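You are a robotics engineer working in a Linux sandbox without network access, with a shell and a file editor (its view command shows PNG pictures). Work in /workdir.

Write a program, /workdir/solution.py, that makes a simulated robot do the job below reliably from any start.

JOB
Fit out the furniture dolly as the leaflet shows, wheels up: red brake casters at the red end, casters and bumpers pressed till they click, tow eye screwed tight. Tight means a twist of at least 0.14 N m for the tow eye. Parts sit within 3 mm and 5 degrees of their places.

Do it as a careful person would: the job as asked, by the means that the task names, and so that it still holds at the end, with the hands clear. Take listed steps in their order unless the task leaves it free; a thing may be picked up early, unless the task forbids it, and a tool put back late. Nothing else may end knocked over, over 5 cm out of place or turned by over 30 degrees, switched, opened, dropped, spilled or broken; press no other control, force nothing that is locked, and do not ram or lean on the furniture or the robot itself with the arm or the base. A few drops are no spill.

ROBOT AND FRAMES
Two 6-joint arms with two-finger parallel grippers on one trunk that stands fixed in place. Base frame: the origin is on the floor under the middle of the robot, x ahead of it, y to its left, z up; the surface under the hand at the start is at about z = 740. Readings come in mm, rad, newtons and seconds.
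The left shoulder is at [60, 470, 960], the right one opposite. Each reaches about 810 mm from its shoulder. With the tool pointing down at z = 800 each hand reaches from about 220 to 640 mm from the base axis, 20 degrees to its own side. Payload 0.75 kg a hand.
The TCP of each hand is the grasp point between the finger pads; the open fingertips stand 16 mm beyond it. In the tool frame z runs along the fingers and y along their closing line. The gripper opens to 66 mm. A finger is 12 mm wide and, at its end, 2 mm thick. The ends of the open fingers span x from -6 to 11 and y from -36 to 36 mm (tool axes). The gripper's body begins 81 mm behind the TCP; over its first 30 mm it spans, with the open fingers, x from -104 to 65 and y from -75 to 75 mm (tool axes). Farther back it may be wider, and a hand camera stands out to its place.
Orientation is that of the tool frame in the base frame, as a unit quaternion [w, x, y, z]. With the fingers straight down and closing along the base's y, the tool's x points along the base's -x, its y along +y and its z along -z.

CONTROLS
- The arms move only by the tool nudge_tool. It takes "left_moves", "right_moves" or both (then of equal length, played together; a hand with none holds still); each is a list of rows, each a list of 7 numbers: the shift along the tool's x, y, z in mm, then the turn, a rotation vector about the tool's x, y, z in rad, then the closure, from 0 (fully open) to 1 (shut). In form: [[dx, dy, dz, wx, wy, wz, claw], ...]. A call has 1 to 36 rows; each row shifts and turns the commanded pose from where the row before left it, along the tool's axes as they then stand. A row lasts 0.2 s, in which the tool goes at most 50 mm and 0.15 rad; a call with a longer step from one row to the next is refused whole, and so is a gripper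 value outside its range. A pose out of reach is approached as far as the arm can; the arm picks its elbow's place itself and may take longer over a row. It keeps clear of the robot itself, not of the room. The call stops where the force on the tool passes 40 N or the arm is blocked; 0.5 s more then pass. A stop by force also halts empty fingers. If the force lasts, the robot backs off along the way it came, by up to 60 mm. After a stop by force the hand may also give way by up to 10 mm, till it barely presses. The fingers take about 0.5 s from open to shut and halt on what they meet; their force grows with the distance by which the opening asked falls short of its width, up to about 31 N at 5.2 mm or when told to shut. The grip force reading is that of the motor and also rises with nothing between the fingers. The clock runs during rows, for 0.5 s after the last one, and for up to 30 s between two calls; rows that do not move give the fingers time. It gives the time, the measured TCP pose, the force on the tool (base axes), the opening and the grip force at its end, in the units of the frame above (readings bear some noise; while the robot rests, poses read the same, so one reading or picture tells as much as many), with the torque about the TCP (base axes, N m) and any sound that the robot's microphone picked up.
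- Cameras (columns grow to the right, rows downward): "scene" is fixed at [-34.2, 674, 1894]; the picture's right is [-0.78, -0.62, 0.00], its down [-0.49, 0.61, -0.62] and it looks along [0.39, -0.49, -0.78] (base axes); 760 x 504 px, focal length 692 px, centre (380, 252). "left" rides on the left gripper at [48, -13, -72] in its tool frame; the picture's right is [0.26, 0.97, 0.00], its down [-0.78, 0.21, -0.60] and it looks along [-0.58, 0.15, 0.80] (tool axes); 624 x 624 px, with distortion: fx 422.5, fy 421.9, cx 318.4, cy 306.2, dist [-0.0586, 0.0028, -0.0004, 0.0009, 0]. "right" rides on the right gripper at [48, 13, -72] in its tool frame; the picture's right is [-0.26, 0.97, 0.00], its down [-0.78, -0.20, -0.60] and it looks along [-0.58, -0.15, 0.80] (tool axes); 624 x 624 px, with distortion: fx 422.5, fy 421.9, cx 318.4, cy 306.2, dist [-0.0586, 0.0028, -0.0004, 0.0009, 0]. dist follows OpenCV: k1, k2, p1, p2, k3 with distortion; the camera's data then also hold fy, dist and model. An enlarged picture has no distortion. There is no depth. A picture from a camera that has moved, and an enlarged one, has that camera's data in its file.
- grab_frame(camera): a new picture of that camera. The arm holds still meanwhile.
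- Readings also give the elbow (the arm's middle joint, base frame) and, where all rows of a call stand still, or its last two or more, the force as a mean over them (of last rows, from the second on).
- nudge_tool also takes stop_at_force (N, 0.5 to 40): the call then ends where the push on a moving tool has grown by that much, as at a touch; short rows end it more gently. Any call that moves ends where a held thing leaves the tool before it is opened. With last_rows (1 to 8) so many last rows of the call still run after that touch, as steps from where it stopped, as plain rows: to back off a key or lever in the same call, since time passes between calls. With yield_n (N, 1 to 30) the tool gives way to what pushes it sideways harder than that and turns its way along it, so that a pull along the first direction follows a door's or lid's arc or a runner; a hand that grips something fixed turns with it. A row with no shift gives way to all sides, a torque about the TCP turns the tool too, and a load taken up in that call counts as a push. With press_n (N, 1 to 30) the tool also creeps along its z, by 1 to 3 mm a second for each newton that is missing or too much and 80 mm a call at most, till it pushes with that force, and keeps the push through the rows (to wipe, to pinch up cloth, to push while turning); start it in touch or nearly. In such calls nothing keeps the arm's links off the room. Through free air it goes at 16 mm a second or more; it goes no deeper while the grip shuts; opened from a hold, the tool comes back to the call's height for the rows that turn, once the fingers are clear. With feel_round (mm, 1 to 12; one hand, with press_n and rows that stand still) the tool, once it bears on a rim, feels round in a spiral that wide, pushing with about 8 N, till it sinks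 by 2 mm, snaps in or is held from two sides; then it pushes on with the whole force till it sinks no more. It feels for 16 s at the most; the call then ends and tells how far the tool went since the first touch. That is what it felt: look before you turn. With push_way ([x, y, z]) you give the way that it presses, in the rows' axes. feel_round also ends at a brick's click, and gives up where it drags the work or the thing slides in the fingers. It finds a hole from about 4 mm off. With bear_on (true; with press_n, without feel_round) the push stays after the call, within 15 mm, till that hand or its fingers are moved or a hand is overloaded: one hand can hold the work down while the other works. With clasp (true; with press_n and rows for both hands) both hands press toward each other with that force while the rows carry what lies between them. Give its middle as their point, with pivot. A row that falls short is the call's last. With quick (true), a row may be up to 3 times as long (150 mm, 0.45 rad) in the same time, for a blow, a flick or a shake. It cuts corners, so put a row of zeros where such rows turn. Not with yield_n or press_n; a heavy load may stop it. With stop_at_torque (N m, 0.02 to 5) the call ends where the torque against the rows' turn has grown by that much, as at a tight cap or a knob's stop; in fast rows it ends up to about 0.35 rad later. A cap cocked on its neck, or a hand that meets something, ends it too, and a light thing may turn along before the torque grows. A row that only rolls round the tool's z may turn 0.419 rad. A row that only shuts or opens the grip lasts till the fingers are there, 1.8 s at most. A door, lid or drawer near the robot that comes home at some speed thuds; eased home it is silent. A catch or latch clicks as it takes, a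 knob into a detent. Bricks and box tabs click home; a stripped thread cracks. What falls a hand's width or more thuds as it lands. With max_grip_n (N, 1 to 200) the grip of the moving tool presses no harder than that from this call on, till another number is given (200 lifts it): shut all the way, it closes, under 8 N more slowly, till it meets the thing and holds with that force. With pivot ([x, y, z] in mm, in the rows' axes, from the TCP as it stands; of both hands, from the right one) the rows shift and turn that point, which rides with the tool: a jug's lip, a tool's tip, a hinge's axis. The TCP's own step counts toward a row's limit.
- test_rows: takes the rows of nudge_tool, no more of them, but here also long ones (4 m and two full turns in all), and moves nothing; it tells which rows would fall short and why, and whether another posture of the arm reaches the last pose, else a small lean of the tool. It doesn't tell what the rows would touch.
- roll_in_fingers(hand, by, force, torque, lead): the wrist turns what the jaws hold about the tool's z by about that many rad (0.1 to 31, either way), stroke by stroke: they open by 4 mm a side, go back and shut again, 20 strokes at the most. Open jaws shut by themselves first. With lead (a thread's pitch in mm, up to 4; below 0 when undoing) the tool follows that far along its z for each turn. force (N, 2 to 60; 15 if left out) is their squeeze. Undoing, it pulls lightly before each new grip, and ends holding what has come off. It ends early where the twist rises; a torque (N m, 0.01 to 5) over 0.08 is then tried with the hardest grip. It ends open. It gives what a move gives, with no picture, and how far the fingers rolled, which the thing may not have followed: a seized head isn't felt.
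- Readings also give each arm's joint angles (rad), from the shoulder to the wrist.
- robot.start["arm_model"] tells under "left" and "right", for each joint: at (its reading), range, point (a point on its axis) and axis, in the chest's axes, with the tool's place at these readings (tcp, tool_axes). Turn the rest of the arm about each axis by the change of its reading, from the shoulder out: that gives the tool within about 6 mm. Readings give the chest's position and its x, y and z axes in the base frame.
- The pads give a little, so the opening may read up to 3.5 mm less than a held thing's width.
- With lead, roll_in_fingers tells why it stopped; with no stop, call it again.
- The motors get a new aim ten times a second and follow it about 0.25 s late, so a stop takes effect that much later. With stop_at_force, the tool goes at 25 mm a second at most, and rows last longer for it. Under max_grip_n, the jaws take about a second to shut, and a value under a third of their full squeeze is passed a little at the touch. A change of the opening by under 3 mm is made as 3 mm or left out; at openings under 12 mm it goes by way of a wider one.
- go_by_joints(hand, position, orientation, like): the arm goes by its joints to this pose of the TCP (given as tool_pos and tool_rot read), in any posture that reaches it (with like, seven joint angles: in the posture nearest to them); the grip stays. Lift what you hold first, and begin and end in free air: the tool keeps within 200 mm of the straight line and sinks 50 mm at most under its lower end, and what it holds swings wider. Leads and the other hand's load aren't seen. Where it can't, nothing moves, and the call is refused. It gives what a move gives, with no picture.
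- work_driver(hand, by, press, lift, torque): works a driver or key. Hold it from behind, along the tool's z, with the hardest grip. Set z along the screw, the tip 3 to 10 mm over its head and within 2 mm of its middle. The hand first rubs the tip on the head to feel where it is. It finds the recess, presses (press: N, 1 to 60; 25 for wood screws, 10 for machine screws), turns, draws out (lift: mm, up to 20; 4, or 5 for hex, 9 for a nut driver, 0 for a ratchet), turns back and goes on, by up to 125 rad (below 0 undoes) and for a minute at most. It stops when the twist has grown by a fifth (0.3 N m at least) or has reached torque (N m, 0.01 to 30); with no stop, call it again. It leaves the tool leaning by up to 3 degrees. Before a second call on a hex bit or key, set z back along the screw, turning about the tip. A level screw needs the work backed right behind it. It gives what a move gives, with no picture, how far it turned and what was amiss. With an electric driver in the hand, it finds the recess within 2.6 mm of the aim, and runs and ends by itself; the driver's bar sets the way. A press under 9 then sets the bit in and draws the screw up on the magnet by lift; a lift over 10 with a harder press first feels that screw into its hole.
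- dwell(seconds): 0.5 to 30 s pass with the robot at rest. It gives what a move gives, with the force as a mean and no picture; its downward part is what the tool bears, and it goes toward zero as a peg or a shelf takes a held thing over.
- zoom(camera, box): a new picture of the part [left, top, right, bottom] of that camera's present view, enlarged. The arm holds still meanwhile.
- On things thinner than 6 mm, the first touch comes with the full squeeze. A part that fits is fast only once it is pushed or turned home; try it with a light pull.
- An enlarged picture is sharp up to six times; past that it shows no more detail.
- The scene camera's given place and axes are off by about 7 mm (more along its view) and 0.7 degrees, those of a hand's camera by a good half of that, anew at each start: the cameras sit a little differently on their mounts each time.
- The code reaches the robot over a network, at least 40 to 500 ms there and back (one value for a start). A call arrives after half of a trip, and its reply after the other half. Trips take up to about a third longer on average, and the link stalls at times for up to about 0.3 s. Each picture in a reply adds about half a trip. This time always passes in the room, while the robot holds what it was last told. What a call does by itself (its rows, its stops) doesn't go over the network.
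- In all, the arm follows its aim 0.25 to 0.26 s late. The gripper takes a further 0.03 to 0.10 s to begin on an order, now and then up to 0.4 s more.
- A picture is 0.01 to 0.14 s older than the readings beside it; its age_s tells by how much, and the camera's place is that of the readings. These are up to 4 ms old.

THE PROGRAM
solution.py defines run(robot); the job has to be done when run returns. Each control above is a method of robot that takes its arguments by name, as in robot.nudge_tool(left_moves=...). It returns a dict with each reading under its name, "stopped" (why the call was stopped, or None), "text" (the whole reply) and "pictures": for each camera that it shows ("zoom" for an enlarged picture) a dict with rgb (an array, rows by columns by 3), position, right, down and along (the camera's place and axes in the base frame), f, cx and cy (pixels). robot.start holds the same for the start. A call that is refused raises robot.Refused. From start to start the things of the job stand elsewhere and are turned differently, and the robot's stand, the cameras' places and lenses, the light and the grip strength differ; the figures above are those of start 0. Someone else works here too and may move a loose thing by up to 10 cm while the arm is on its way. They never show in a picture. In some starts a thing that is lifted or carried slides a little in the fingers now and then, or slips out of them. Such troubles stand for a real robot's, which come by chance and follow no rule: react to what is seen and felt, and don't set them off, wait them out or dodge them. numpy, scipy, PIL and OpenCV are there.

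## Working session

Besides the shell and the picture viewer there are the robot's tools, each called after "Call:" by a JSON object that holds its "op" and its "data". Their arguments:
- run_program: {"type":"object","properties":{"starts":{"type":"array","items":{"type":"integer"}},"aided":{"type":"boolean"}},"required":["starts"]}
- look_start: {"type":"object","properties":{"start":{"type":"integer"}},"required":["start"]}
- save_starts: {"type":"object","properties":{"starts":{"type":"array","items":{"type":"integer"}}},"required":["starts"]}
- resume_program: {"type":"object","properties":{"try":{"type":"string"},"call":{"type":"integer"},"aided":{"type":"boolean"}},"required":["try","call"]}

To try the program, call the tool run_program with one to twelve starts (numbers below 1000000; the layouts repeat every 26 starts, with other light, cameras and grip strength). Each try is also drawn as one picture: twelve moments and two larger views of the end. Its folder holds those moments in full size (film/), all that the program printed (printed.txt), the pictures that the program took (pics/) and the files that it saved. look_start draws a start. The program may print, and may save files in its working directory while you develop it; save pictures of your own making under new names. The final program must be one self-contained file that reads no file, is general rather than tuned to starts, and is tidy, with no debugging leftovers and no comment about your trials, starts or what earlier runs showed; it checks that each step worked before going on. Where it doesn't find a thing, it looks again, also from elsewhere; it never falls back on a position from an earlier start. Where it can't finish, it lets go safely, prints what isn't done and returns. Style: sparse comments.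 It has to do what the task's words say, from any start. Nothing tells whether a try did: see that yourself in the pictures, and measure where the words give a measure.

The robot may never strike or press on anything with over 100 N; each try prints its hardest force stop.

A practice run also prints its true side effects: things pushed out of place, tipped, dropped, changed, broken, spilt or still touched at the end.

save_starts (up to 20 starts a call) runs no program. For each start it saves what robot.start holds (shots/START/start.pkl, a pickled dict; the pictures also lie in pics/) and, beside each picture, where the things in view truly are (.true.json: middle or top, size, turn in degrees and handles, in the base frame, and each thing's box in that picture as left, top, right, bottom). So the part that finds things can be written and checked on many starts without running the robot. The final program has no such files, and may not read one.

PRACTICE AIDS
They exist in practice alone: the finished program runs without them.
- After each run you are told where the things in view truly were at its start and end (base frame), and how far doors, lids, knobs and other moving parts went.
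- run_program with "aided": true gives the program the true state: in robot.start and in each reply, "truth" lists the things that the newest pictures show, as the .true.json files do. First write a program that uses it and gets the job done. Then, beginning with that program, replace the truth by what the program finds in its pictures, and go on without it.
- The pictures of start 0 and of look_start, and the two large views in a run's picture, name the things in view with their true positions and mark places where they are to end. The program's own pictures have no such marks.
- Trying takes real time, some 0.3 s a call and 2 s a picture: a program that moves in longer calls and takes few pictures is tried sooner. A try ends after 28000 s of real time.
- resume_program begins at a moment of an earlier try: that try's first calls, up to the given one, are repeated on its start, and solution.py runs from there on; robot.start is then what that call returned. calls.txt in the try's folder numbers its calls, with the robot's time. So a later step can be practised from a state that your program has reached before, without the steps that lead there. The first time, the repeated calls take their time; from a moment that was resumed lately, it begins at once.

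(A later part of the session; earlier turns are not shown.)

```bash
cd /workdir; cat src/d_arm.py src/e_body.py
```

```text
# ---------------------------------------------------------------- one arm

JOINTS = [0, 1, 3, 4, 5, 6]
OPENING = 66.0
STIFFNESS = vec(70, 220, 250, 50, 60, 10)           # N m per rad
LAG_RISING = vec(-3, -15, -7, -3, -4, -3) / 1000    # reading less aim, of a joint that has just moved that way
LAG_FALLING = vec(3, 27, 5, 3, 4, 4) / 1000
SLACK = vec(1, 2, 2, 2, 2, 4) / 1000                # smaller moves of a joint are not tried
LONGEST = 600.0                                     # from the shoulder to the wrist


def stretch_cost(span):
    return (np.maximum(span - 555, 0) / 30) ** 2


class Arm:
    """Kinematics and readings of one arm. Poses are true ones, by the calibration, unless called read."""

    def __init__(self, name, start):
        model, self.name = start["arm_model"][name], name
        self.limits = np.array(model["range"])[JOINTS]
        self.points = np.array(model["point"])[JOINTS] + start["chest position"]
        self.axes, self.rest = unit(np.array(model["axis"])[JOINTS]), np.array(model["at"])[JOINTS]
        self.end = Pose(np.add(model["tcp"], start["chest position"]), Rotation.from_matrix(np.array(model["tool_axes"]).T).as_matrix())
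        self.points, self.axes, self.end = self.chain(np.zeros(6))
        self.rest = np.zeros(6)
        self.shoulder = self.points[1]
        self.signs = np.sign(self.axes[:, 1] + self.axes[:, 2])
        upper = self.points[2] - self.shoulder
        self.upper, self.crook = norm(upper), math.atan2(upper[0], upper[2])
        self.fore, self.hand = norm(self.points[4] - self.points[2]), norm(self.end.p - self.points[4])
        self.errors = np.zeros(15)   # joint offsets, shift of the stand, shift and turn of the camera
        self.claw = 0.0
        self.read(start)
        self.lose_aim()
        self.given_mount = self.read_pose.inv() @ Picture(start["pictures"][name]).given

    def chain(self, q):
        moved, points, axes = Pose(), [], []
        for point, axis, angle in zip(self.points, self.axes, q - self.rest):
            points.append(moved @ point)
            axes.append(moved.R @ axis)
            moved = moved @ Pose().turned(turn(axis * angle), point)
        return np.array(points), np.array(axes), moved @ self.end

    def forward(self, q):
        return self.chain(q)[2]

    def jacobian(self, q, point=None):
        points, axes, tool = self.chain(q)
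        return np.vstack([np.cross(axes, (tool.p if point is None else point) - points).T, axes.T])

    def tool_at(self, q, errors=None):
        errors = self.errors if errors is None else errors
        return self.forward(q + errors[:6]).moved(errors[6:9])

    def mount(self, errors=None):
        errors = self.errors if errors is None else errors
        return self.given_mount @ Pose(errors[9:12], turn(errors[12:]))

    @property
    def tool(self):
        return self.tool_at(self.q)

    def shapes(self, q, opening):
        """The hand and the long links, roughly, as (solids, pose) pairs."""
        points, axes, tool = self.chain(q + self.errors[:6])
        scene = [(hand_shapes(opening), tool.moved(self.errors[6:9]))]
        for a, b in ((points[1], points[2]), (points[2], points[4])):
            way = unit(b - a)
            link = box((-45, norm(b - a) + 30), (-52, 52), (-45, 45), "finger")
            scene.append(([link], Pose(a, np.stack([way, axes[1], np.cross(way, axes[1])], 1))))
        return scene

    def angles(self, R, p):
        """Joint readings, elbow up, for tool poses, and how far each wrist lies from the shoulder."""
        x, y, z = np.moveaxis(p - self.hand * R[..., 2] - self.shoulder - self.errors[6:9], -1, 0)
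        span, azimuth = np.sqrt(x * x + y * y + z * z), np.arctan2(y, x)
        reached = np.minimum(span, self.upper + self.fore - 1.5)
        bend = np.arccos(np.clip((reached ** 2 - self.upper ** 2 - self.fore ** 2) / (2 * self.upper * self.fore), -1, 1))
        lean = np.arctan2(np.hypot(x, y), z) - np.arctan2(self.fore * np.sin(bend), self.upper + self.fore * np.cos(bend))
        rest = np.swapaxes(turns(EZ, azimuth) @ turns(EY, lean + bend), -1, -2) @ R
        q = np.stack([azimuth, lean - self.crook, bend + self.crook, np.arctan2(rest[..., 1, 2], rest[..., 0, 2]),
                      np.arccos(np.clip(rest[..., 2, 2], -1, 1)), np.arctan2(rest[..., 2, 1], -rest[..., 2, 0])], -1)
        return q * self.signs - self.errors[:6], span

    def solve(self, pose):
        """Joint readings for a pose, or for the nearest that the arm gets to it."""
        return np.clip(self.angles(pose.R, pose.p)[0], self.limits[:, 0] + 0.03, self.limits[:, 1] - 0.03)

    def strain(self, R, p):
        """How awkward tool poses are for the arm; infinite beyond its reach."""
        q, span = self.angles(R, p)
        room = np.minimum(q - self.limits[:, 0], self.limits[:, 1] - q).min(-1)
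        cost = stretch_cost(span) + (np.maximum(25 * DEG - q[..., 4], 0) / (12 * DEG)) ** 2
        cost += (q[..., 3] / (100 * DEG)) ** 4 + (np.maximum(0.45 - room, 0) * 3) ** 2
        return np.where((span > 190) & (span < LONGEST) & (room > 0.1) & (q[..., 4] > 10 * DEG), cost, np.inf)

    def read(self, reply):
        w, x, y, z = reply[self.name + "_tool_rot"]
        self.q = np.array(reply[self.name + "_joint angles"])[JOINTS]
        self.settle_on(Pose(reply[self.name + "_tool_pos"], Rotation.from_quat([x, y, z, w]).as_matrix()))
        self.opening = reply[self.name + "_grip_width"]
        self.force = np.array(reply.get(self.name + "_mean force", reply[self.name + "_contact_force"]))
        self.torque = np.array(reply[self.name + "_torque"])

    def settle_on(self, read_pose):
        """Sharpen the rounded joint readings with a reading of the tool's pose."""
        weights = vec(1, 1, 1, 200, 200, 200)
        J = self.jacobian(self.q) * weights[:, None]
        miss = gap(read_pose, self.forward(self.q)) * weights
        self.q = self.q + np.linalg.solve(J.T @ J + 400 * np.eye(6), J.T @ miss)
        self.read_pose = read_pose

    def line(self, q_from, q_to):
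        """Joint readings along a straight line of the TCP, a row apart."""
        a, b = self.tool_at(q_from), self.tool_at(q_to)
        sweep = np.abs(q_to - q_from)
        steps = math.ceil(max(norm(b.p - a.p) / 28, norm(rotvec(b.R @ a.R.T)) / 0.13, sweep.max() / 0.16, 1))
        path = []
        for share in np.arange(1, steps) / steps:
            blend = q_from + share * (q_to - q_from)
            path.append(self.solve(Pose(a.p + share * (b.p - a.p), self.tool_at(blend).R)))
        return path + [q_to]

    def lose_aim(self):
        self.aim, self.push, self.run, self.doubt = self.q.copy(), np.zeros(6), np.zeros(6), 20.0

    def give(self, force, point=None):
        """How far the joints' aims must lead them for the tool to push down with a force at a point."""
        return -self.jacobian(self.q, point)[2] * force / 1000 / STIFFNESS

    def rows(self, path, force=0.0, point=None):
        """Rows that lead the soft joints along a path of readings and then push down."""
        aims, at = [self.aim + self.push], self.q
        self.run = np.zeros(6)
        self.doubt += 0.12 + (np.abs(path[-1] - at).max() / 0.15) ** 2
        self.push = self.give(force, point)
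        for q in path:
            step = np.where(np.abs(q - at) > SLACK, q - at, 0)
            self.aim = np.where(step != 0, q - np.where(step > 0, LAG_RISING, LAG_FALLING), self.aim)
            self.run = step + self.run * (self.run * step >= 0)
            at = at + step
            aims.append(self.aim + self.push)
        return self.rows_through(aims)

    def relaxed(self):
        """Rows that take the load off the joints. Of a push a little is kept, so that they do not pull instead."""
        before = self.aim + self.push
        self.aim, self.push, self.run = self.q - (LAG_RISING + LAG_FALLING) / 2, self.give(5.5 * self.push.any()), np.zeros(6)
        return self.rows_through(np.linspace(before, self.aim + self.push, 6))

    def rows_through(self, aims):
        poses, rows = [self.forward(q) for q in aims], []
        for a, b in zip(poses, poses[1:]):
            parts = math.ceil(max(norm(b.p - a.p) / 48, norm(rotvec(a.R.T @ b.R)) / 0.145, 1))
            for k in range(parts):
                step = a.toward(b, k / parts).inv() @ a.toward(b, (k + 1) / parts)
                rows.append([*map(float, step.p), *map(float, rotvec(step.R)), float(self.claw)])
        return rows

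    def twist(self, angle):
        """A row that turns the aim about the tool's z, whether or not the tool has followed so far."""
        self.aim[5] += angle * self.signs[5]
        return [[0.0] * 5 + [angle, float(self.claw)]]

    @property
    def roll(self):
        return self.q[5] * self.signs[5]

    @property
    def stride(self):
        """How far the aim may be lowered at a time without pressing hard on what is met."""
        return np.clip(3.5 * np.sum(self.jacobian(self.q)[2] ** 2 / STIFFNESS) / 1000, 3, 6)

    def rolled(self, angle, sink=0.0):
        """Joint readings, a row apart, for a turn about the tool's z."""
        start = self.solve(self.tool.moved(-EZ * sink)) if sink else self.q
        return [start + np.eye(6)[5] * self.signs[5] * part for part in np.linspace(0, angle, 1 + math.ceil(abs(angle) / 0.14))[1:]]

    def rested_freely(self):
        """After a move through free air the readings tell where the aim lies, but for the scatter of each move."""
        lag, trust = self.q - self.aim, self.doubt / (self.doubt + 1)
        edge = np.where(self.run > 0, LAG_RISING, LAG_FALLING)
        self.aim = self.aim + trust * (lag - np.where(np.abs(self.run) > 3 * SLACK, edge, np.clip(lag, LAG_RISING, LAG_FALLING)))
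        self.doubt = trust

    def still(self, count):
        return [[0.0] * 6 + [float(self.claw)]] * count


# ---------------------------------------------------------------- both arms, the cameras and their calibration

def downward(yaw, tilt=0.0):
    """Fingers down with the camera looking along `yaw`; a tilt swings the fingers that way too."""
    return turn(EZ * yaw) @ turn(-EY * tilt) @ np.diag([-1.0, 1.0, -1.0])


def outline_mask(picture, scene, margin):
    mask = np.zeros(picture.hidden.shape, np.uint8)
    for solids, pose in scene:
        for solid in solids:
            ends = picture.pose.inv() @ pose @ solid.ends
            seen = (ends[:, :1] + np.linspace(0, 1, 9)[:, None] * (ends[:, 1:] - ends[:, :1])).reshape(-1, 3)
            seen = seen[np.all(np.abs(seen[:, :2]) < 1.5 * seen[:, 2:], 1)]
            if len(seen) > 2:
                cv2.fillConvexPoly(mask, cv2.convexHull(np.rint(picture.pixels(seen)).astype(np.int32)), 1)
    return cv2.dilate(mask, np.ones((2 * margin + 1,) * 2, np.uint8)) > 0


def colour_cast(picture):
    """Gains that make the picture's plain grey surfaces grey."""
    rgb = picture.rgb[::4, ::4].reshape(-1, 3)
    rgb = rgb[(rgb.min(1) > 60) & (rgb.max(1) < 245)]
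    gains = np.ones(3)
    for width in (0.3, 0.15, 0.08):
        tint = rgb * gains / (rgb * gains).mean(1, keepdims=True)
        plain = np.ptp(tint, axis=1) < width
        if plain.sum() > 300:
            gains /= np.median(tint[plain], 0)
    return gains.astype(np.float32)


class Trouble(Exception):
    """A step did not go as it should."""


class Lost(Trouble):
    """The frame or a block is not where it was, or the hand has met something unforeseen."""


class Body:
    ARM_DOUBT = np.r_[vec(0.8, 1, 1.2, 2.5, 2.5, 2.5) * DEG, [6] * 3, 3, 3, 7, [0.3 * DEG] * 3]
    SCENE_DOUBT = np.r_[5, 5, 9, [0.5 * DEG] * 3]
    FRAME_DOUBT = vec(60, 60, 15 * DEG)
    SLOTS = {"left": slice(0, 15), "right": slice(15, 30), "scene": slice(30, 36), "frame": slice(36, 39)}

    def __init__(self, robot):
        self.robot = robot
        self.arms = {name: Arm(name, robot.start) for name in HANDS}
        self.state = np.zeros(39)
        self.cov = np.diag(np.r_[self.ARM_DOUBT, self.ARM_DOUBT, self.SCENE_DOUBT, self.FRAME_DOUBT] ** 2)
        for name, arm in self.arms.items():
            arm.errors = self.state[self.SLOTS[name]]
        self.first_pictures = robot.start["pictures"]
        self.gains = {name: colour_cast(Picture(data)) for name, data in self.first_pictures.items()}
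        self.clicks = 0                    # parts heard to snap in, less those heard to pop out

    @property
    def frame(self):
        return flat(*self.state[self.SLOTS["frame"]])

    def reset_frame(self, pose, shift, spin):
        slot = self.SLOTS["frame"]
        self.state[slot] = (*pose.p[:2], pose.yaw)
        self.cov[slot], self.cov[:, slot] = 0, 0
        self.cov[slot, slot] = np.diag(vec(shift, shift, spin * DEG) ** 2)

    def doubt_frame(self, shift, spin):
        slot = self.SLOTS["frame"]
        self.cov[slot, slot] += np.diag(vec(shift, shift, spin * DEG) ** 2)

    def doubt_arm(self, arm, shift):
        """The readings are off by a little more or less in each posture."""
        slot = np.arange(len(self.state))[self.SLOTS[arm.name]][6:9]
        self.cov[slot, slot] += shift ** 2

    def call(self, control, **arguments):
        reply = getattr(self.robot, control)(**arguments)
        if "left_tool_pos" in reply:
            for arm in self.arms.values():
                arm.read(reply)
        self.clicks += str(reply.get("heard")).count("snap") - str(reply.get("heard")).count("pop")
        return reply

    def play(self, moves, **options):
        """Play rows for one arm or both; gives the reason if they were stopped."""
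        count = max(map(len, moves.values()))
        for first in range(0, count, 36):
            rows = {arm.name + "_moves": (rows + arm.still(count - len(rows)))[first:first + 36] for arm, rows in moves.items()}
            stopped = self.call("nudge_tool", **rows, **options)["stopped"]
            if stopped:
                for arm in moves:
                    arm.lose_aim()
                return stopped

    def follow(self, routes):
        """Lead arms in straight lines through poses, pausing at the corners."""
        moves = {}
        for arm, poses in routes.items():
            path = [arm.q]
            for pose in poses:
                line = arm.line(path[-1], arm.solve(pose))
                path += line + line[-1:]
            moves[arm] = arm.rows(path[1:])
        stopped = self.play(moves)
        if stopped:
            raise (Trouble if "left the tool" in stopped else Lost)(stopped)
        for arm in routes:
            arm.rested_freely()

    def trim(self, arm, pose, point=(0, 0, 12), sideways=0.8, upright=1.5, tries=4):
        """Work off what is left between the tool and a pose nearby, as seen at a point that rides with the tool."""
        for attempt in range(tries + 1):
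            at = arm.tool @ point
            miss = np.r_[pose @ point - at, gap(pose, arm.tool)[3:]]
            if norm(miss[:2]) < sideways and abs(miss[2]) < upright and norm(miss[3:]) < 1.2 * DEG:
                return True
            if attempt < tries:
                weights = vec(1, 1, 0.8 / upright, 35, 35, 35)
                J = arm.jacobian(arm.q, at) * weights[:, None]
                options = []
                for used in ([0, 1, 2, 3, 4, 5], [0, 2, 3, 4, 5], [0, 3, 4, 5], [3, 4, 5]):
                    step = np.zeros(6)
                    step[used] = np.linalg.solve(J[:, used].T @ J[:, used] + 30 * np.eye(len(used)), J[:, used].T @ (miss * weights))
                    options.append((norm(J @ step - miss * weights) ** 2 + 0.35 * len(used), step))
                self.play({arm: arm.rows([arm.q + min(options, key=lambda option: option[0])[1]]) + arm.still(1)})
                arm.rested_freely()
        return False

    def grip(self, opening, *arms):
        """Set the fingers; an opening of 0 grips. Before they let go, the push is taken off."""
        moves = {}
        for arm in arms:
            moves[arm] = arm.relaxed() + arm.still(2) if arm.claw == 1 and opening else []
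            arm.claw = max(1 - opening / OPENING, 0)
            moves[arm] += arm.still(3)
        self.play(moves)

    def camera_pose(self, picture, state):
        errors = state[self.SLOTS[picture.camera]]
        if picture.camera == "scene":
            return picture.given @ Pose(errors[:3], turn(errors[3:]))
        arm = self.arms[picture.camera]
        return arm.tool_at(picture.q, errors) @ arm.mount(errors)

    def develop(self, camera, data):
        picture = Picture(data)
        picture.camera = camera
        picture.rgb *= self.gains[camera]
        if camera != "scene":
            picture.q, picture.opening = self.arms[camera].q, self.arms[camera].opening
        picture.postures = {name: (arm.q, arm.opening) for name, arm in self.arms.items()}
        self.aim(picture)
        return picture

    def aim(self, picture):
        """Give a picture its camera's pose by the present calibration."""
        picture.pose = self.camera_pose(picture, self.state)
        if picture.camera != "scene":
            picture.tool = picture.pose @ self.arms[picture.camera].mount().inv()
            hand = finger_shapes(picture.opening) + carriage_shapes(picture.opening + 10)
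            picture.hidden = outline_mask(picture, [(hand, picture.tool)], 4)
        else:
            picture.hidden = np.zeros_like(picture.hidden)
        for name, (q, opening) in picture.postures.items():
            if name != picture.camera:
                picture.hidden |= outline_mask(picture, self.arms[name].shapes(q, opening), 3)

    def photo(self, camera, box=None):
        if box is None:
            return self.develop(camera, self.call("grab_frame", camera=camera)["pictures"][camera])
        return self.develop(camera, self.call("zoom", camera=camera, box=[int(v) for v in box])["pictures"]["zoom"])

    def learn(self, picture, fit, placed, noise):
        """Kalman update from a fit of something whose pose follows from the state."""
        def miss(state):
            return gap(picture.pose @ self.camera_pose(picture, state).inv() @ placed(state), fit.pose)

        information = np.linalg.solve(4 * np.eye(6) + fit.information @ noise, fit.information)
        before, state = self.state.copy(), self.state.copy()
        for _ in range(2):
            left = miss(state)
            H = np.stack([(miss(state + 1e-5 * e) - left) / 1e-5 for e in np.eye(len(state))], 1)
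            gain = self.cov @ H.T @ np.linalg.solve(np.eye(6) + information @ H @ self.cov @ H.T, information)
            innovation = H @ (state - before) - left
            state = before + gain @ innovation
        surprise = innovation @ np.linalg.solve(np.eye(6) + information @ H @ self.cov @ H.T, information) @ innovation
        return state, self.cov - gain @ H @ self.cov, surprise

    def accept(self, state, cov):
        self.state[:], self.cov = state, (cov + cov.T) / 2

    def calibrate_mount(self, picture):
        """Find how the camera sits on its mount from the open fingers that it sees."""
        arm, slot = self.arms[picture.camera], self.SLOTS[picture.camera]
        picture.rgb = np.maximum(picture.rgb, 0.45 * np.percentile(picture.rgb, 85))
        picture.hidden[:] = False
        picture.hidden[440:] = True
        cov = about(spread((4, 4, 8), 0.3, axes=picture.pose.R), picture.tool.p - picture.pose.p)
        guesses = [picture.tool.moved(picture.pose.R[:, 2] * depth) for depth in range(-20, 21, 5)]
        fit = locate(picture, finger_shapes(picture.opening), guesses, cov, 66, tries=4)
        if fit.score > 0.4:
            self.accept(*self.learn(picture, fit, lambda state: arm.tool_at(picture.q, state[slot]), spread(0.3, 1.0))[:2])
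        self.aim(picture)
        return fit
```

```bash
cd /workdir; cat src/f_search.py src/g_world.py
```

```text
# ---------------------------------------------------------------- finding things in a picture

def resting(kind, down):
    """The pose in which a thing rests on a level with this direction of its own pointing down."""
    R = swing(unit(down), -EZ) if unit(down)[2] < 0.999 else turn(EX * math.pi)
    corners = np.concatenate([solid.corners for solid in SHAPES[kind]]) @ R.T
    return Pose(-EZ * corners[:, 2].min(), R)


class Looks:
    """How a kind of thing is sought: the colour and size of its telling patch, and the ways it may rest."""

    def __init__(self, kind, paint, patch, size, period, step, downs):
        self.paint, self.patch, self.size = PAINT_INDEX[paint], vec(*patch), size
        self.stances = [resting(kind, down) for down in downs]
        self.period, self.step = period * DEG, step * DEG
        self.corners = np.concatenate([solid.corners for solid in SHAPES[kind]])

    def yaws(self, stance):
        period = self.period if abs(stance.R[2, 2]) > 0.99 else 2 * math.pi
        return np.arange(0, period - 1e-6, self.step)


CASTERS = ("brake caster", "plain caster")
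CASTER_DOWNS = [-EZ, (0, 1, 0.045), (0, -1, 0.045)]
LOOKS = {"frame": Looks("frame", "wood", (0, 0, RAIL_TOP), 260, 360, 6, [-EZ]),
         "bushing block": Looks("bushing block", "block", (0, 0, BLOCK_TOP), 110, 360, 10, [-EZ]),
         "caster block": Looks("caster block", "block", (0, 0, BLOCK_TOP), 110, 180, 10, [-EZ]),
         "tray": Looks("tray", "tray", (0, 0, 28), 100, 180, 15, [-EZ]),
         "brake caster": Looks("brake caster", "red", AXLE, 36, 360, 20, CASTER_DOWNS),
         "plain caster": Looks("plain caster", "steel", (9, 0, 30), 40, 360, 15, CASTER_DOWNS),
         "bumper": Looks("bumper", "black", (0, 0, 13), 40, 180, 15, [-EZ, EZ, EX, EY]),
         "bushing": Looks("bushing", "white", (0, 0, 5), 22, 20, 20, [-EZ, (1, 0, -0.2), EZ]),
         "eye": Looks("eye", "steel", (0, 0, 15), 30, 180, 15, [(0, 1, 0.17)])}
TONE_SPREAD = np.array([{"table": (0.2, 0.03, 0.03), "red": (0.25, 0.17, 0.05), "yellow": (0.15, 0.07, 0.13),
                         "hole": (0.45, 0.1, 0.12), "bore": (0.55, 0.04, 0.04), "void": (0.5, 0.07, 0.05),
                         "steel": (0.6, 0.08, 0.07), "brass": (0.3, 0.1, 0.1), "hub": (0.3, 0.04, 0.035),
                         "grey": (0.17, 0.022, 0.022), "tray": (0.3, 0.025, 0.025)}.get(name, (0.19, 0.04, 0.04)) for name in PAINT])


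def look_alikes(kind, pose):
    """A pose, and the other in which the thing has much the same outline."""
    if kind in CASTERS and tilt_of(pose.R) > 60 * DEG:
        return [pose, pose @ Pose().turned(turn(unit(AXLE - 10 * EZ) * math.pi), AXLE)]
    flips = {"bushing block": [Pose(R=turn(EZ * math.pi))], "bumper": [Pose(EZ * 25.8, turn(EY * math.pi))]}
    return [pose] + [pose @ flip for flip in flips.get(kind, ())]


def tones(rgb):
    light = rgb.mean(-1, keepdims=True) + 10
    return np.concatenate([np.log(light / 150), -np.diff(rgb, axis=-1) / light], -1)


def pixel_grid(low, high, step):
    return np.stack(np.meshgrid(np.arange(low[0], high[0], step), np.arange(low[1], high[1], step)), -1)


def gleam(picture, pose, play):
    """Shift the eye by up to `play` mm to where the picture shows its lights and darks best; gives the match and the pose."""
    def detail(image):
        return np.clip(cv2.GaussianBlur(image, (0, 0), 0.7) - cv2.GaussianBlur(image, (0, 0), 3), -0.25, 0.25).astype(np.float32)

    centre = pose @ LOOKS["eye"].patch
    scale = picture.f[0] / max(norm(centre - picture.pose.p), 60)
    outline, step = picture.project(pose @ LOOKS["eye"].corners), max(scale, 0.8)
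    low, high, reach = outline.min(0) - 3 * step, outline.max(0) + 4 * step, math.ceil(play * scale / step)
    wide = pixel_grid(low - reach * step, high + reach * step, step)
    rays = unit(picture.rays(wide[reach:-reach, reach:-reach])) @ picture.pose.R.T
    depth, _, normal = cast([(SHAPES["eye"], pose)], picture.pose.p, rays.reshape(-1, 3))
    body = np.isfinite(depth).reshape(rays.shape[:2])
    model = body * np.interp(rebound(rays, normal.reshape(rays.shape)), (-0.2, 0.8), (-0.4, 0.4))
    seen = detail(np.log(picture.colours(wide, 0.7 if step < 2 else 1.2)[..., 2] + 30)) * picture.shows(wide)
    near = ndimage.binary_dilation(body, iterations=2).astype(np.float32)
    match = cv2.matchTemplate(seen, detail(model) * near, cv2.TM_CCORR)
    match /= np.sqrt(np.abs(cv2.matchTemplate(seen * seen + 4e-4, near, cv2.TM_CCORR)) * np.sum(detail(model) ** 2 * near) + 1e-6)
    shift = (np.array(np.unravel_index(match.argmax(), match.shape)[::-1]) - reach) * step
    return match.max(), pose.moved(picture.on_level(picture.project(centre) + shift, centre[2]) - centre)


def find_eye(picture, guesses, play, others, cov=None):
    """The best fit of the eye near any of the guessed poses, by its gleam and its edges."""
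    match, pose = max((gleam(picture, guess, play) for guess in guesses), key=lambda find: find[0])
    fit = refine(picture, SHAPES["eye"], pose, spread((1.2, 1.2, 1), 2, 5) if cov is None else cov, others, reaches=(5, 4, 3, 2.5))
    return Fit(fit.pose, fit.information, match + fit.score / 3, fit.count / max(fit.score, 0.1))


class Evidence:
    """A picture set against the things already known; what they leave unexplained speaks for a new one."""
    STEP = 2

    def __init__(self, picture, known, even=True):
        self.picture, self.known = picture, known
        self.pixels = pixel_grid((0, 0), picture.size, self.STEP)
        rays = unit(picture.rays(self.pixels)) @ picture.pose.R.T
        depth, paint, normal = (a.reshape(rays.shape[:2] + a.shape[1:]) for a in cast(known, picture.pose.p, rays.reshape(-1, 3)))
        self.usable = picture.shows(self.pixels, 1) & (rays[..., 2] < -0.1)
        self.bare = np.isinf(depth) & self.usable
        self.depth = ndimage.maximum_filter(depth, 3)
        rgb, ground = picture.colours(self.pixels), picture.on_level(self.pixels, TABLE)
        plain = self.bare & (np.ptp(rgb, axis=2) < 0.15 * rgb.mean(2)) & (rgb.mean(2) > 70)
        plain &= (np.abs(ground[..., 0] - 480) < 170) & (np.abs(ground[..., 1]) < 400)
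        self.light = np.median(rgb[plain], 0) / 140 if plain.sum() > 500 else np.ones(3)
        self.tones = tones(rgb / self.light)
        if even:
            table = self.bare & (np.abs(self.tones[..., 1:]).max(2) < 0.07) & (np.abs(self.tones[..., 0] + 0.15) < 0.45)
            weight, level = (ndimage.gaussian_filter(a.astype(np.float32), 18) for a in (table, table * self.tones[..., 0]))
            self.tones[..., 0] -= level / (weight + 0.05)
        self.unexplained = np.minimum(self.misfit(paint, normal), 5.5)
        for shift in ((2, 0), (-2, 0), (0, 2), (0, -2)):
            near = self.misfit(np.roll(paint, shift, (0, 1)), np.roll(normal, shift, (0, 1)))
            self.unexplained = np.minimum(self.unexplained, near + 1)

    def misfit(self, paint, normal, at=np.s_[:]):
        """Negative log likelihood of the picture's tones for a paint; shade is likelier than glare."""
        width = TONE_SPREAD[paint]
        miss = (self.tones[at] - tones(np.minimum(shaded(paint, normal), 250 / self.light))) / width
        miss[..., 0] *= np.where((miss[..., 0] > 0) & (paint == PAINT_INDEX["table"]), 1.7, 1)
        return np.sum(miss * miss, -1) / 2 + np.where(paint == PAINT_INDEX["steel"], 2.0, 0.5 * (paint != PAINT_INDEX["table"]))

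    def gain(self, paint, normal, at=np.s_[:]):
        return np.clip((self.unexplained[at] - np.minimum(self.misfit(paint, normal, at), 6.2)) / 3, -1, 1) * self.usable[at]

    def explain(self, kind, pose):
        self.usable &= ~outline_mask(self.picture, [(SHAPES[kind], pose)], 1)[::self.STEP, ::self.STEP]

    def seeds(self, looks, inside, count):
        """Pixels where a patch of the telling colour is, within the area asked for."""
        points = self.picture.on_level(self.pixels, TABLE + 25)
        allowed = inside(points) & self.usable
        if not allowed.any():
            return []
        scale = self.picture.f[0] / np.median(np.linalg.norm(points[allowed] - self.picture.pose.p, axis=1))
        size = max(3, int(looks.size * scale / self.STEP))
        gain = np.maximum(self.gain(looks.paint, EZ), 0)
        if looks.paint in SHINY:           # steel takes any tone: all that stands out from the bare table may be it
            gain = np.clip(self.unexplained / 4 - 0.25, 0, 1) * self.usable * (0.35 + 0.65 * ndimage.binary_erosion(self.bare, iterations=3))
        patch = ndimage.gaussian_filter(gain, size / 3.5) * allowed
        familiar, usable = (ndimage.uniform_filter(a.astype(np.float32), size + int(110 * scale / self.STEP))
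                            for a in ((self.unexplained < 4) & self.usable, self.usable))
        patch *= np.clip(familiar / (usable + 0.01) * 3 - 0.5, 0, 1) if looks.size < 200 else 1
        peaks = np.flatnonzero((patch == ndimage.maximum_filter(patch, size)) & (patch > 0.12))
        return self.pixels.reshape(-1, 2)[peaks[np.argsort(-patch.flat[peaks])][:count]]

    def match(self, kind, pose, play):
        """Shift a thing by up to `play` mm to where its colours explain the most; gives the merit and the pose."""
        picture, looks = self.picture, LOOKS[kind]
        outline = picture.project(pose @ looks.corners)
        low, high = outline.min(0), outline.max(0)
        step = max(math.sqrt(np.prod(high - low)) / (36 if kind == "frame" else 20), 1)
        pixels = pixel_grid(low - 2 * step, high + 2.5 * step, step)
        depth, paint, normal = cast([(SHAPES[kind], pose)], picture.pose.p, unit(picture.rays(pixels.reshape(-1, 2))) @ picture.pose.R.T)
        body = np.isfinite(depth).reshape(pixels.shape[:2])
        rim = (ndimage.binary_dilation(body, iterations=2) & ~body).ravel()
        body, pixels = body.ravel(), pixels.reshape(-1, 2)
        anchor = pose @ looks.patch
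        scale = picture.f[0] / norm(anchor - picture.pose.p)
        if body.sum() < 20:
            return -1.0, pose

        def cells(chosen, shifts):
            at = np.rint((pixels[chosen] + shifts[:, None]) / self.STEP).astype(int)
            return np.clip(at[..., 1], 0, self.bare.shape[0] - 1), np.clip(at[..., 0], 0, self.bare.shape[1] - 1)

        shift = np.zeros(2)
        for reach in (play * scale, play * scale / 3.5):
            shifts = shift + pixel_grid((-3, -3), (4, 4), 1).reshape(-1, 2) * reach / 3
            at = cells(body, shifts)
            merit = (self.gain(paint[body], normal[body], at) * (self.depth[at] > depth[body] - 8)).sum(1)
            merit -= np.maximum(self.gain(looks.paint, EZ, cells(rim, shifts)), 0).sum(1)
            shift = shifts[merit.argmax()]
        area = (step / scale) ** 2
        return merit.max() * area, pose.moved(picture.on_level(picture.project(anchor) + shift, anchor[2]) - anchor)

    def trace(self, kind, pose, play):
        """The same by a thing's edges, for a grey one whose place is known."""
        picture, anchor = self.picture, pose @ LOOKS[kind].patch
        sight = anchor - picture.pose.p
        for score, R in slide(picture, SHAPES[kind], pose, play * picture.f[0] / norm(sight), self.known, points=70):
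            return score, pose.moved(picture.on_level(picture.project(picture.pose.p + R @ sight), anchor[2]) - anchor)
        return -1.0, pose

    def best_of(self, kind, guesses, play):
        """The pose among the guesses that both colours and edges bear out best."""
        if kind == "eye":
            fits = [find_eye(self.picture, guesses, play, self.known)]
        else:
            place = self.trace if kind == "plain caster" and play < 10 else self.match
            ranked, fits = sorted((place(kind, guess, play) for guess in guesses), key=lambda match: -match[0]), []
            for k, (merit, pose) in enumerate(ranked):
                alike = sum(np.allclose(pose.R[2], other.R[2], atol=0.1) for _, other in ranked[:k])
                if merit > max(0.75 * ranked[0][0], 0) and alike < 2 + (k < 3):
                    fits.append(refine(self.picture, SHAPES[kind], pose, spread((8, 8, 1.5), 1, 10), self.known))
        for fit in fits:
            fit.merit = self.match(kind, fit.pose, 1.5)[0]
            fit.rank = math.sqrt(max(fit.merit, 0)) * fit.score ** 2
        return max(fits, key=lambda fit: fit.rank, default=Fit(guesses[0]))

    def search(self, kind, inside, count, holes=(), level=lambda point: TABLE):
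        """Fits of a kind of thing: upright in the given holes, and resting wherever its colour shows."""
        picture, looks = self.picture, LOOKS[kind]
        fits = [self.best_of(kind, [Pose(hole, turn(EZ * yaw)) for yaw in looks.yaws(Pose())], 5)
                for hole in holes if picture.shows(picture.project(hole), 12)]
        for seed in self.seeds(looks, inside, count):
            for support in {TABLE, float(level(picture.on_level(seed, TABLE + RAIL_TOP + 12)))}:
                guesses = []
                for stance in looks.stances[kind in CASTERS and support > TABLE:]:
                    spot = picture.on_level(seed, support + (stance @ looks.patch)[2])
                    guesses += [Pose(spot, turn(EZ * yaw) @ stance.R) @ Pose(-looks.patch) for yaw in looks.yaws(stance)]
                fit = self.best_of(kind, guesses, 0.25 * looks.size + 15)
                fits += [fit] * bool(abs(level(fit.pose.p) - support) < 20)
        return [fit for fit in fits if fit.rank > 0 and inside(fit.pose.p)]


# ---------------------------------------------------------------- what stands on the table

FIXTURES = ("bushing block", "caster block", "tray")
PLAIN, FAINT = ("brake caster", "bumper", "bushing"), ("plain caster", "eye")   # the faint ones are as grey as the table
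PARTS = PLAIN + FAINT
WANTED = {"bushing block": 1, "caster block": 1, "tray": 1, "brake caster": 2, "plain caster": 2, "bumper": 2, "bushing": 4, "eye": 1}
FULL_MERIT = {"frame": 12000, "bushing block": 3000, "caster block": 2000, "tray": 6000, "brake caster": 700,
              "plain caster": 500, "bumper": 1500, "bushing": 300, "eye": 150}
FULL_SCORE = {"frame": 0.7, "caster block": 0.7, "tray": 0.8, "brake caster": 0.85, "plain caster": 0.85, "eye": 0.85}
CELL, MAP_LOW, MAP_HIGH = 3.0, vec(90, -720), vec(870, 690)
MAP = np.stack(np.meshgrid(*[np.arange(a, b, CELL) for a, b in zip(MAP_LOW, MAP_HIGH)], indexing="ij"), -1)
MAP_POINTS = np.dstack([MAP, np.full(MAP.shape[:2], TABLE)])


def spun(pose, step=20, period=360):
    return [pose.turned(turn(EZ * angle * DEG)) for angle in range(0, period, step)]


def cells_of(points):
    at = np.clip(np.rint((points[..., :2] - MAP_LOW) / CELL).astype(int), 0, np.subtract(MAP.shape[:2], 1))
    return at[..., 0], at[..., 1]


def heights_of(scene):
    heights = np.full(MAP.shape[:2], TABLE, np.float32)
    tops = [pose @ solid.corners for solids, pose in scene for solid in solids]
    for corners in sorted(tops, key=lambda corners: corners[:, 2].max()):
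        outline = cv2.convexHull(np.stack(cells_of(corners)[::-1], 1).astype(np.int32))
        cv2.fillConvexPoly(heights, outline, float(max(corners[:, 2].max(), TABLE)))
    return heights


def widened(heights, radius):
    size = 2 * round(radius / CELL) + 1
    return cv2.dilate(heights, cv2.getStructuringElement(cv2.MORPH_ELLIPSE, (size, size)))


def room_from(blocked):
    return ndimage.distance_transform_edt(~blocked) * CELL


def quality(kind, fit):
    return fit.score / FULL_SCORE.get(kind, 1) * min(fit.merit / FULL_MERIT[kind], 1)


class Thing:
    """A block or a part. One that sits on the frame keeps its pose in the frame's axes."""

    def __init__(self, kind, pose):
        self.kind, self.home, self.failed = kind, pose, []
        self.fitted, self.clicks = False, 0
        self.place(pose)

    def place(self, pose, body=None):
        self.local, self.body = pose, body

    @property
    def pose(self):
        return self.body.frame @ self.local if self.body else self.local

    @property
    def middle(self):
        corners = LOOKS[self.kind].corners
        return self.pose @ ((corners.min(0) + corners.max(0)) / 2)


class Find:
    """What one picture suggests, and its fits in the pictures that have been asked about it."""

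    def __init__(self, kind, fit, evidence, odds):
        self.kind, self.fit, self.evidence, self.odds = kind, fit, evidence, odds
        self.middle, self.checks = Thing(kind, fit.pose).middle, {}

    @property
    def quality(self):
        return self.odds * quality(self.kind, self.fit)


class World:
    def __init__(self, body):
        self.body, self.things, self.first_yaw = body, [], body.frame.yaw
        self.front, self.left, self.refuted = 240.0, 520.0, []
        self.clear = np.zeros(MAP.shape[:2], bool)
        self.beyond, self.leeway = np.zeros(MAP.shape[:2]), np.inf

    def of(self, *kinds):
        return [thing for thing in self.things if thing.kind in kinds]

    def loose(self, *kinds):
        return [thing for thing in self.of(*kinds) if not thing.fitted]

    def missing(self, kinds=PARTS):
        return [kind for kind in kinds if len(self.of(kind)) < WANTED[kind]]

    def scene(self, without=None, near=None):
        things = [thing for thing in self.things if thing is not without
                  and (near is None or norm((thing.middle - near)[:2]) < 190)]
        return [(SHAPES["frame"], self.body.frame)] + [(SHAPES[thing.kind], thing.pose) for thing in things]

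    def inside(self, points):
        right = min([thing.pose.p[1] - 230 for thing in self.of("caster block")], default=-560)
        x, y = points[..., 0], points[..., 1]
        return (x > self.front - 15) & (x < 790) & (y > right) & (y < self.left + 15) & (self.beyond[cells_of(points)] < self.leeway)

    def holes(self, kind, without=None):
        """The free holes in which this kind of part can stand."""
        holes = []
        if kind in (*CASTERS, "eye"):
            holes += [block.pose @ hole for block in self.of("caster block") for hole in CASTER_HOLES]
        if kind == "bushing":
            holes += [self.body.frame @ socket for socket in SOCKETS]
            holes += [block.pose @ hole for block in self.of("bushing block") for hole in BUSHING_HOLES]
        if kind == "eye":
            holes += [self.body.frame @ (INSERT + 4 * EZ)] + [block.pose @ EYE_HOLE for block in self.of("bushing block")]
        taken = [thing.pose.p for thing in self.things if thing is not without and thing.kind not in FIXTURES]
        return [hole for hole in holes if all(norm(hole - point) > 20 for point in taken)]

    def in_hole(self, thing, pose):
        return tilt_of(pose.R) < 20 * DEG and any(norm(pose.p - hole) < 7 for hole in self.holes(thing.kind, thing))

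    def block_under(self, point):
        for block in self.of(*FIXTURES[:2]):
            if np.all(np.abs(block.pose.inv() @ point - EZ * BLOCK_TOP) < (50, 68, 6)):
                return block

    def on_frame(self, point):
        return np.all(np.abs(self.body.frame.inv() @ point)[:2] < (165, 112))

    def settle(self, thing, pose):
        """Note where a loose thing is. On the frame it goes along with it, and a block takes along what stands in it."""
        for part in self.loose(*PARTS) if thing.kind in FIXTURES else ():
            if self.block_under(part.pose.p) is thing:
                part.place(pose @ thing.pose.inv() @ part.pose)
        local = self.body.frame.inv() @ pose
        carried = self.on_frame(pose.p) and (local @ LOOKS[thing.kind].corners)[:, 2].min() > 6
        thing.place(*((local, self.body) if carried else (pose,)))

    def level(self):
        """A function for the height of what a part could rest on at a point."""
        heights = heights_of(self.scene()[:1] + [(SHAPES[block.kind], block.pose) for block in self.of(*FIXTURES)])
        return lambda point: heights[cells_of(point)]

    def finds(self, picture, kinds):
        """What a picture suggests of the missing things of these kinds."""
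        if not self.missing(kinds):
            return []
        found, level, evidence = [], self.level(), Evidence(picture, self.scene(), even="tray" not in kinds)
        for kind in self.missing(kinds):
            count, holes = WANTED[kind] - len(self.of(kind)) + 3, self.holes(kind)
            for fit in evidence.search(kind, self.inside, count, holes, level if kind in PARTS else lambda point: TABLE):
                if norm(fit.pose.p - picture.pose.p) > 400 and any(kind == k and norm(fit.pose.p - p) < 20 for k, p in self.refuted):
                    continue
                upright = tilt_of(fit.pose.R) < 20 * DEG
                odds = 1.0 if upright != (kind in CASTERS) else 0.6 if kind == "eye" else 0.85
                found.append(Find(kind, fit, evidence, 1.15 if upright and any(norm(fit.pose.p - hole) < 7 for hole in holes) else odds))
        return found

    def has_room_for(self, find):
        rivals, room = (FIXTURES, 70) if find.kind in FIXTURES else (PARTS, 20)
        return self.missing([find.kind]) and all(norm(find.middle - other.middle) > room for other in self.of(*rivals))

    def map_table(self, pictures, leeway):
        """Find the table's edges, where it is bare, and the job's area; parts are then sought up to `leeway` mm beyond that."""
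        taken = heights_of(self.scene()) > TABLE
        xs, ys = MAP[taken].T
        fronts, lefts, unshaded, clear = [], [], room_from(taken) > 20, np.zeros_like(taken)
        for picture in pictures:
            evidence = Evidence(picture, self.scene())
            pixels = picture.project(MAP_POINTS)
            seen = picture.has_in_view(MAP_POINTS) & (sample(evidence.bare.astype(np.float32), pixels / evidence.STEP) > 0.99)
            clear |= seen & (sample(evidence.unexplained.astype(np.float32), pixels / evidence.STEP) < 2.5)
            tone = np.where((seen & unshaded)[..., None], tones(picture.colours(pixels)) * (1, 2.5, 2.5), np.nan)
            rows, columns = MAP[:, 0, 0], MAP[0, :, 1]
            fronts += first_edge(tone[rows < xs.min() + 15][::-1][:, np.abs(columns) < 420], rows[rows < xs.min() + 15][::-1])
            lefts += first_edge(tone[(rows > xs.min()) & (rows < 760)][:, columns > ys.max() - 15].swapaxes(0, 1),
                                columns[columns > ys.max() - 15])
        self.front = sorted(fronts)[len(fronts) // 2] if fronts else xs.min() - 10
        self.left = sorted(lefts)[(len(lefts) - 1) // 2] if lefts else ys.max() + 10
        # Behind and to the right of the job's things stand the leaflet and other work.
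        outline = np.concatenate([MAP[taken], [(MAP_LOW[0], ys.min() - 30), (MAP_LOW[0], MAP_HIGH[1]), (xs.max() - 30, MAP_HIGH[1])]])
        area = np.zeros(MAP.shape[:2], np.uint8)
        cv2.fillConvexPoly(area, cv2.convexHull(np.stack(cells_of(outline)[::-1], 1).astype(np.int32)), 1)
        self.beyond, self.leeway = room_from(area > 0), leeway
        self.clear = (ndimage.binary_closing(clear, iterations=2) | ndimage.binary_dilation(taken, iterations=5))
        self.clear &= (MAP[..., 0] > self.front) & (MAP[..., 1] < self.left) & (self.beyond < 10)

    def backdrop(self):
        return (TABLE + np.clip(2.2 * (self.beyond - 18), 0, 190)).astype(np.float32)

    def heights(self, without=None):
        return np.maximum(heights_of(self.scene(without)), self.backdrop())

    def on_table(self, thing, stances=None, avoid=False, count=16, arms=None):
        """Poses of a part at bare places on the table, spread out, those that the arms reach best first."""
        if stances is None:
            stances = [LOOKS[thing.kind].stances[(1 if thing.pose.R[2, 1] < 0 else 2) if thing.kind in CASTERS else 0]]
        turned = []
        for stance in stances:
            corners = stance @ LOOKS[thing.kind].corners
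            turned += [spin @ stance.moved(-(corners.min(0) + corners.max(0)) / 2 * (1, 1, 0)) for spin in spun(Pose(), 30)]
        outlines = np.array([pose @ part_points(thing.kind) for pose in turned])
        room = room_from(~self.clear | (heights_of(self.scene(thing)) > TABLE) | avoid)
        points = MAP_POINTS[::3, ::3][room[::3, ::3] > 30]
        far = np.max([np.linalg.norm(points - arm.shoulder, axis=1) for arm in arms or self.body.arms.values()], 0)
        spots, poses = [], []
        far = np.maximum(far, 480) + 50 * self.hazard(thing, points)
        for point in points[np.argsort(far - 2 * np.minimum(room[cells_of(points)], 65))]:
            if len(spots) < count and all(norm(point - spot) > 30 + 4 * len(spots) for spot in spots):
                fitting = np.flatnonzero(room[cells_of(outlines + point)].min(1) > 16)
                spots += [point] * bool(len(fitting))
                poses += [turned[k].moved(point) for k in fitting]
        return poses

    def rests(self, thing, goal, due):
        """Poses in which a part may be set down on its way; in the frame only if its step is due."""
        holes = [hole for hole in self.holes(thing.kind, thing) if (due or self.block_under(hole)) and norm(hole - goal) > 20]
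        poses = [pose for hole in holes for pose in spun(Pose(hole), 30)]
        if thing.kind in CASTERS:
            others = [other.pose @ AXLE for other in self.loose(*CASTERS) if other is not thing]
            poses = [pose for pose in poses if all(norm(pose @ AXLE - axle) > 60 for axle in others)]
        if thing.kind in (*CASTERS, "eye"):
            return poses + (self.on_table(thing, count=10) if tilt_of(thing.pose.R) > 60 * DEG else [])
        poses += self.on_table(thing)
        # What lies the wrong way up or round is turned in two steps.
        if tilt_of(thing.pose.R) > 60 * DEG:
            poses += self.on_table(thing, LOOKS[thing.kind].stances[slice(3, None) if thing.kind == "bumper" else slice(1, 2)], count=5)
        return poses

    def hazard(self, thing, points):
        """The cost of leaving a part at each of these points: on the table a bushing may topple and roll."""
        x, y, z = points.T
        margin = np.minimum(x - self.front, self.left - y)
        return (thing.kind == "bushing") * (z < TABLE + SHANK + 3) * (1 + np.maximum(130 - margin, 0) / 30)


def first_edge(tone, places):
    """The first place at which the tone changes along the whole of a line, as a list of one or none."""
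    change = tone[3:] - tone[:-3]
    strength = [norm(np.median(line[np.isfinite(line[:, 0])], 0)) if np.isfinite(line[:, 0]).sum() > 0.4 * len(line) else -1 for line in change]
    for k in range(2, len(strength) - 1):
        if strength[k] > 0.05 and strength[k] >= strength[k + 1] and 0 <= strength[k - 2] < strength[k]:
            return [(places[k] + places[k + 3]) / 2]
    return []
```

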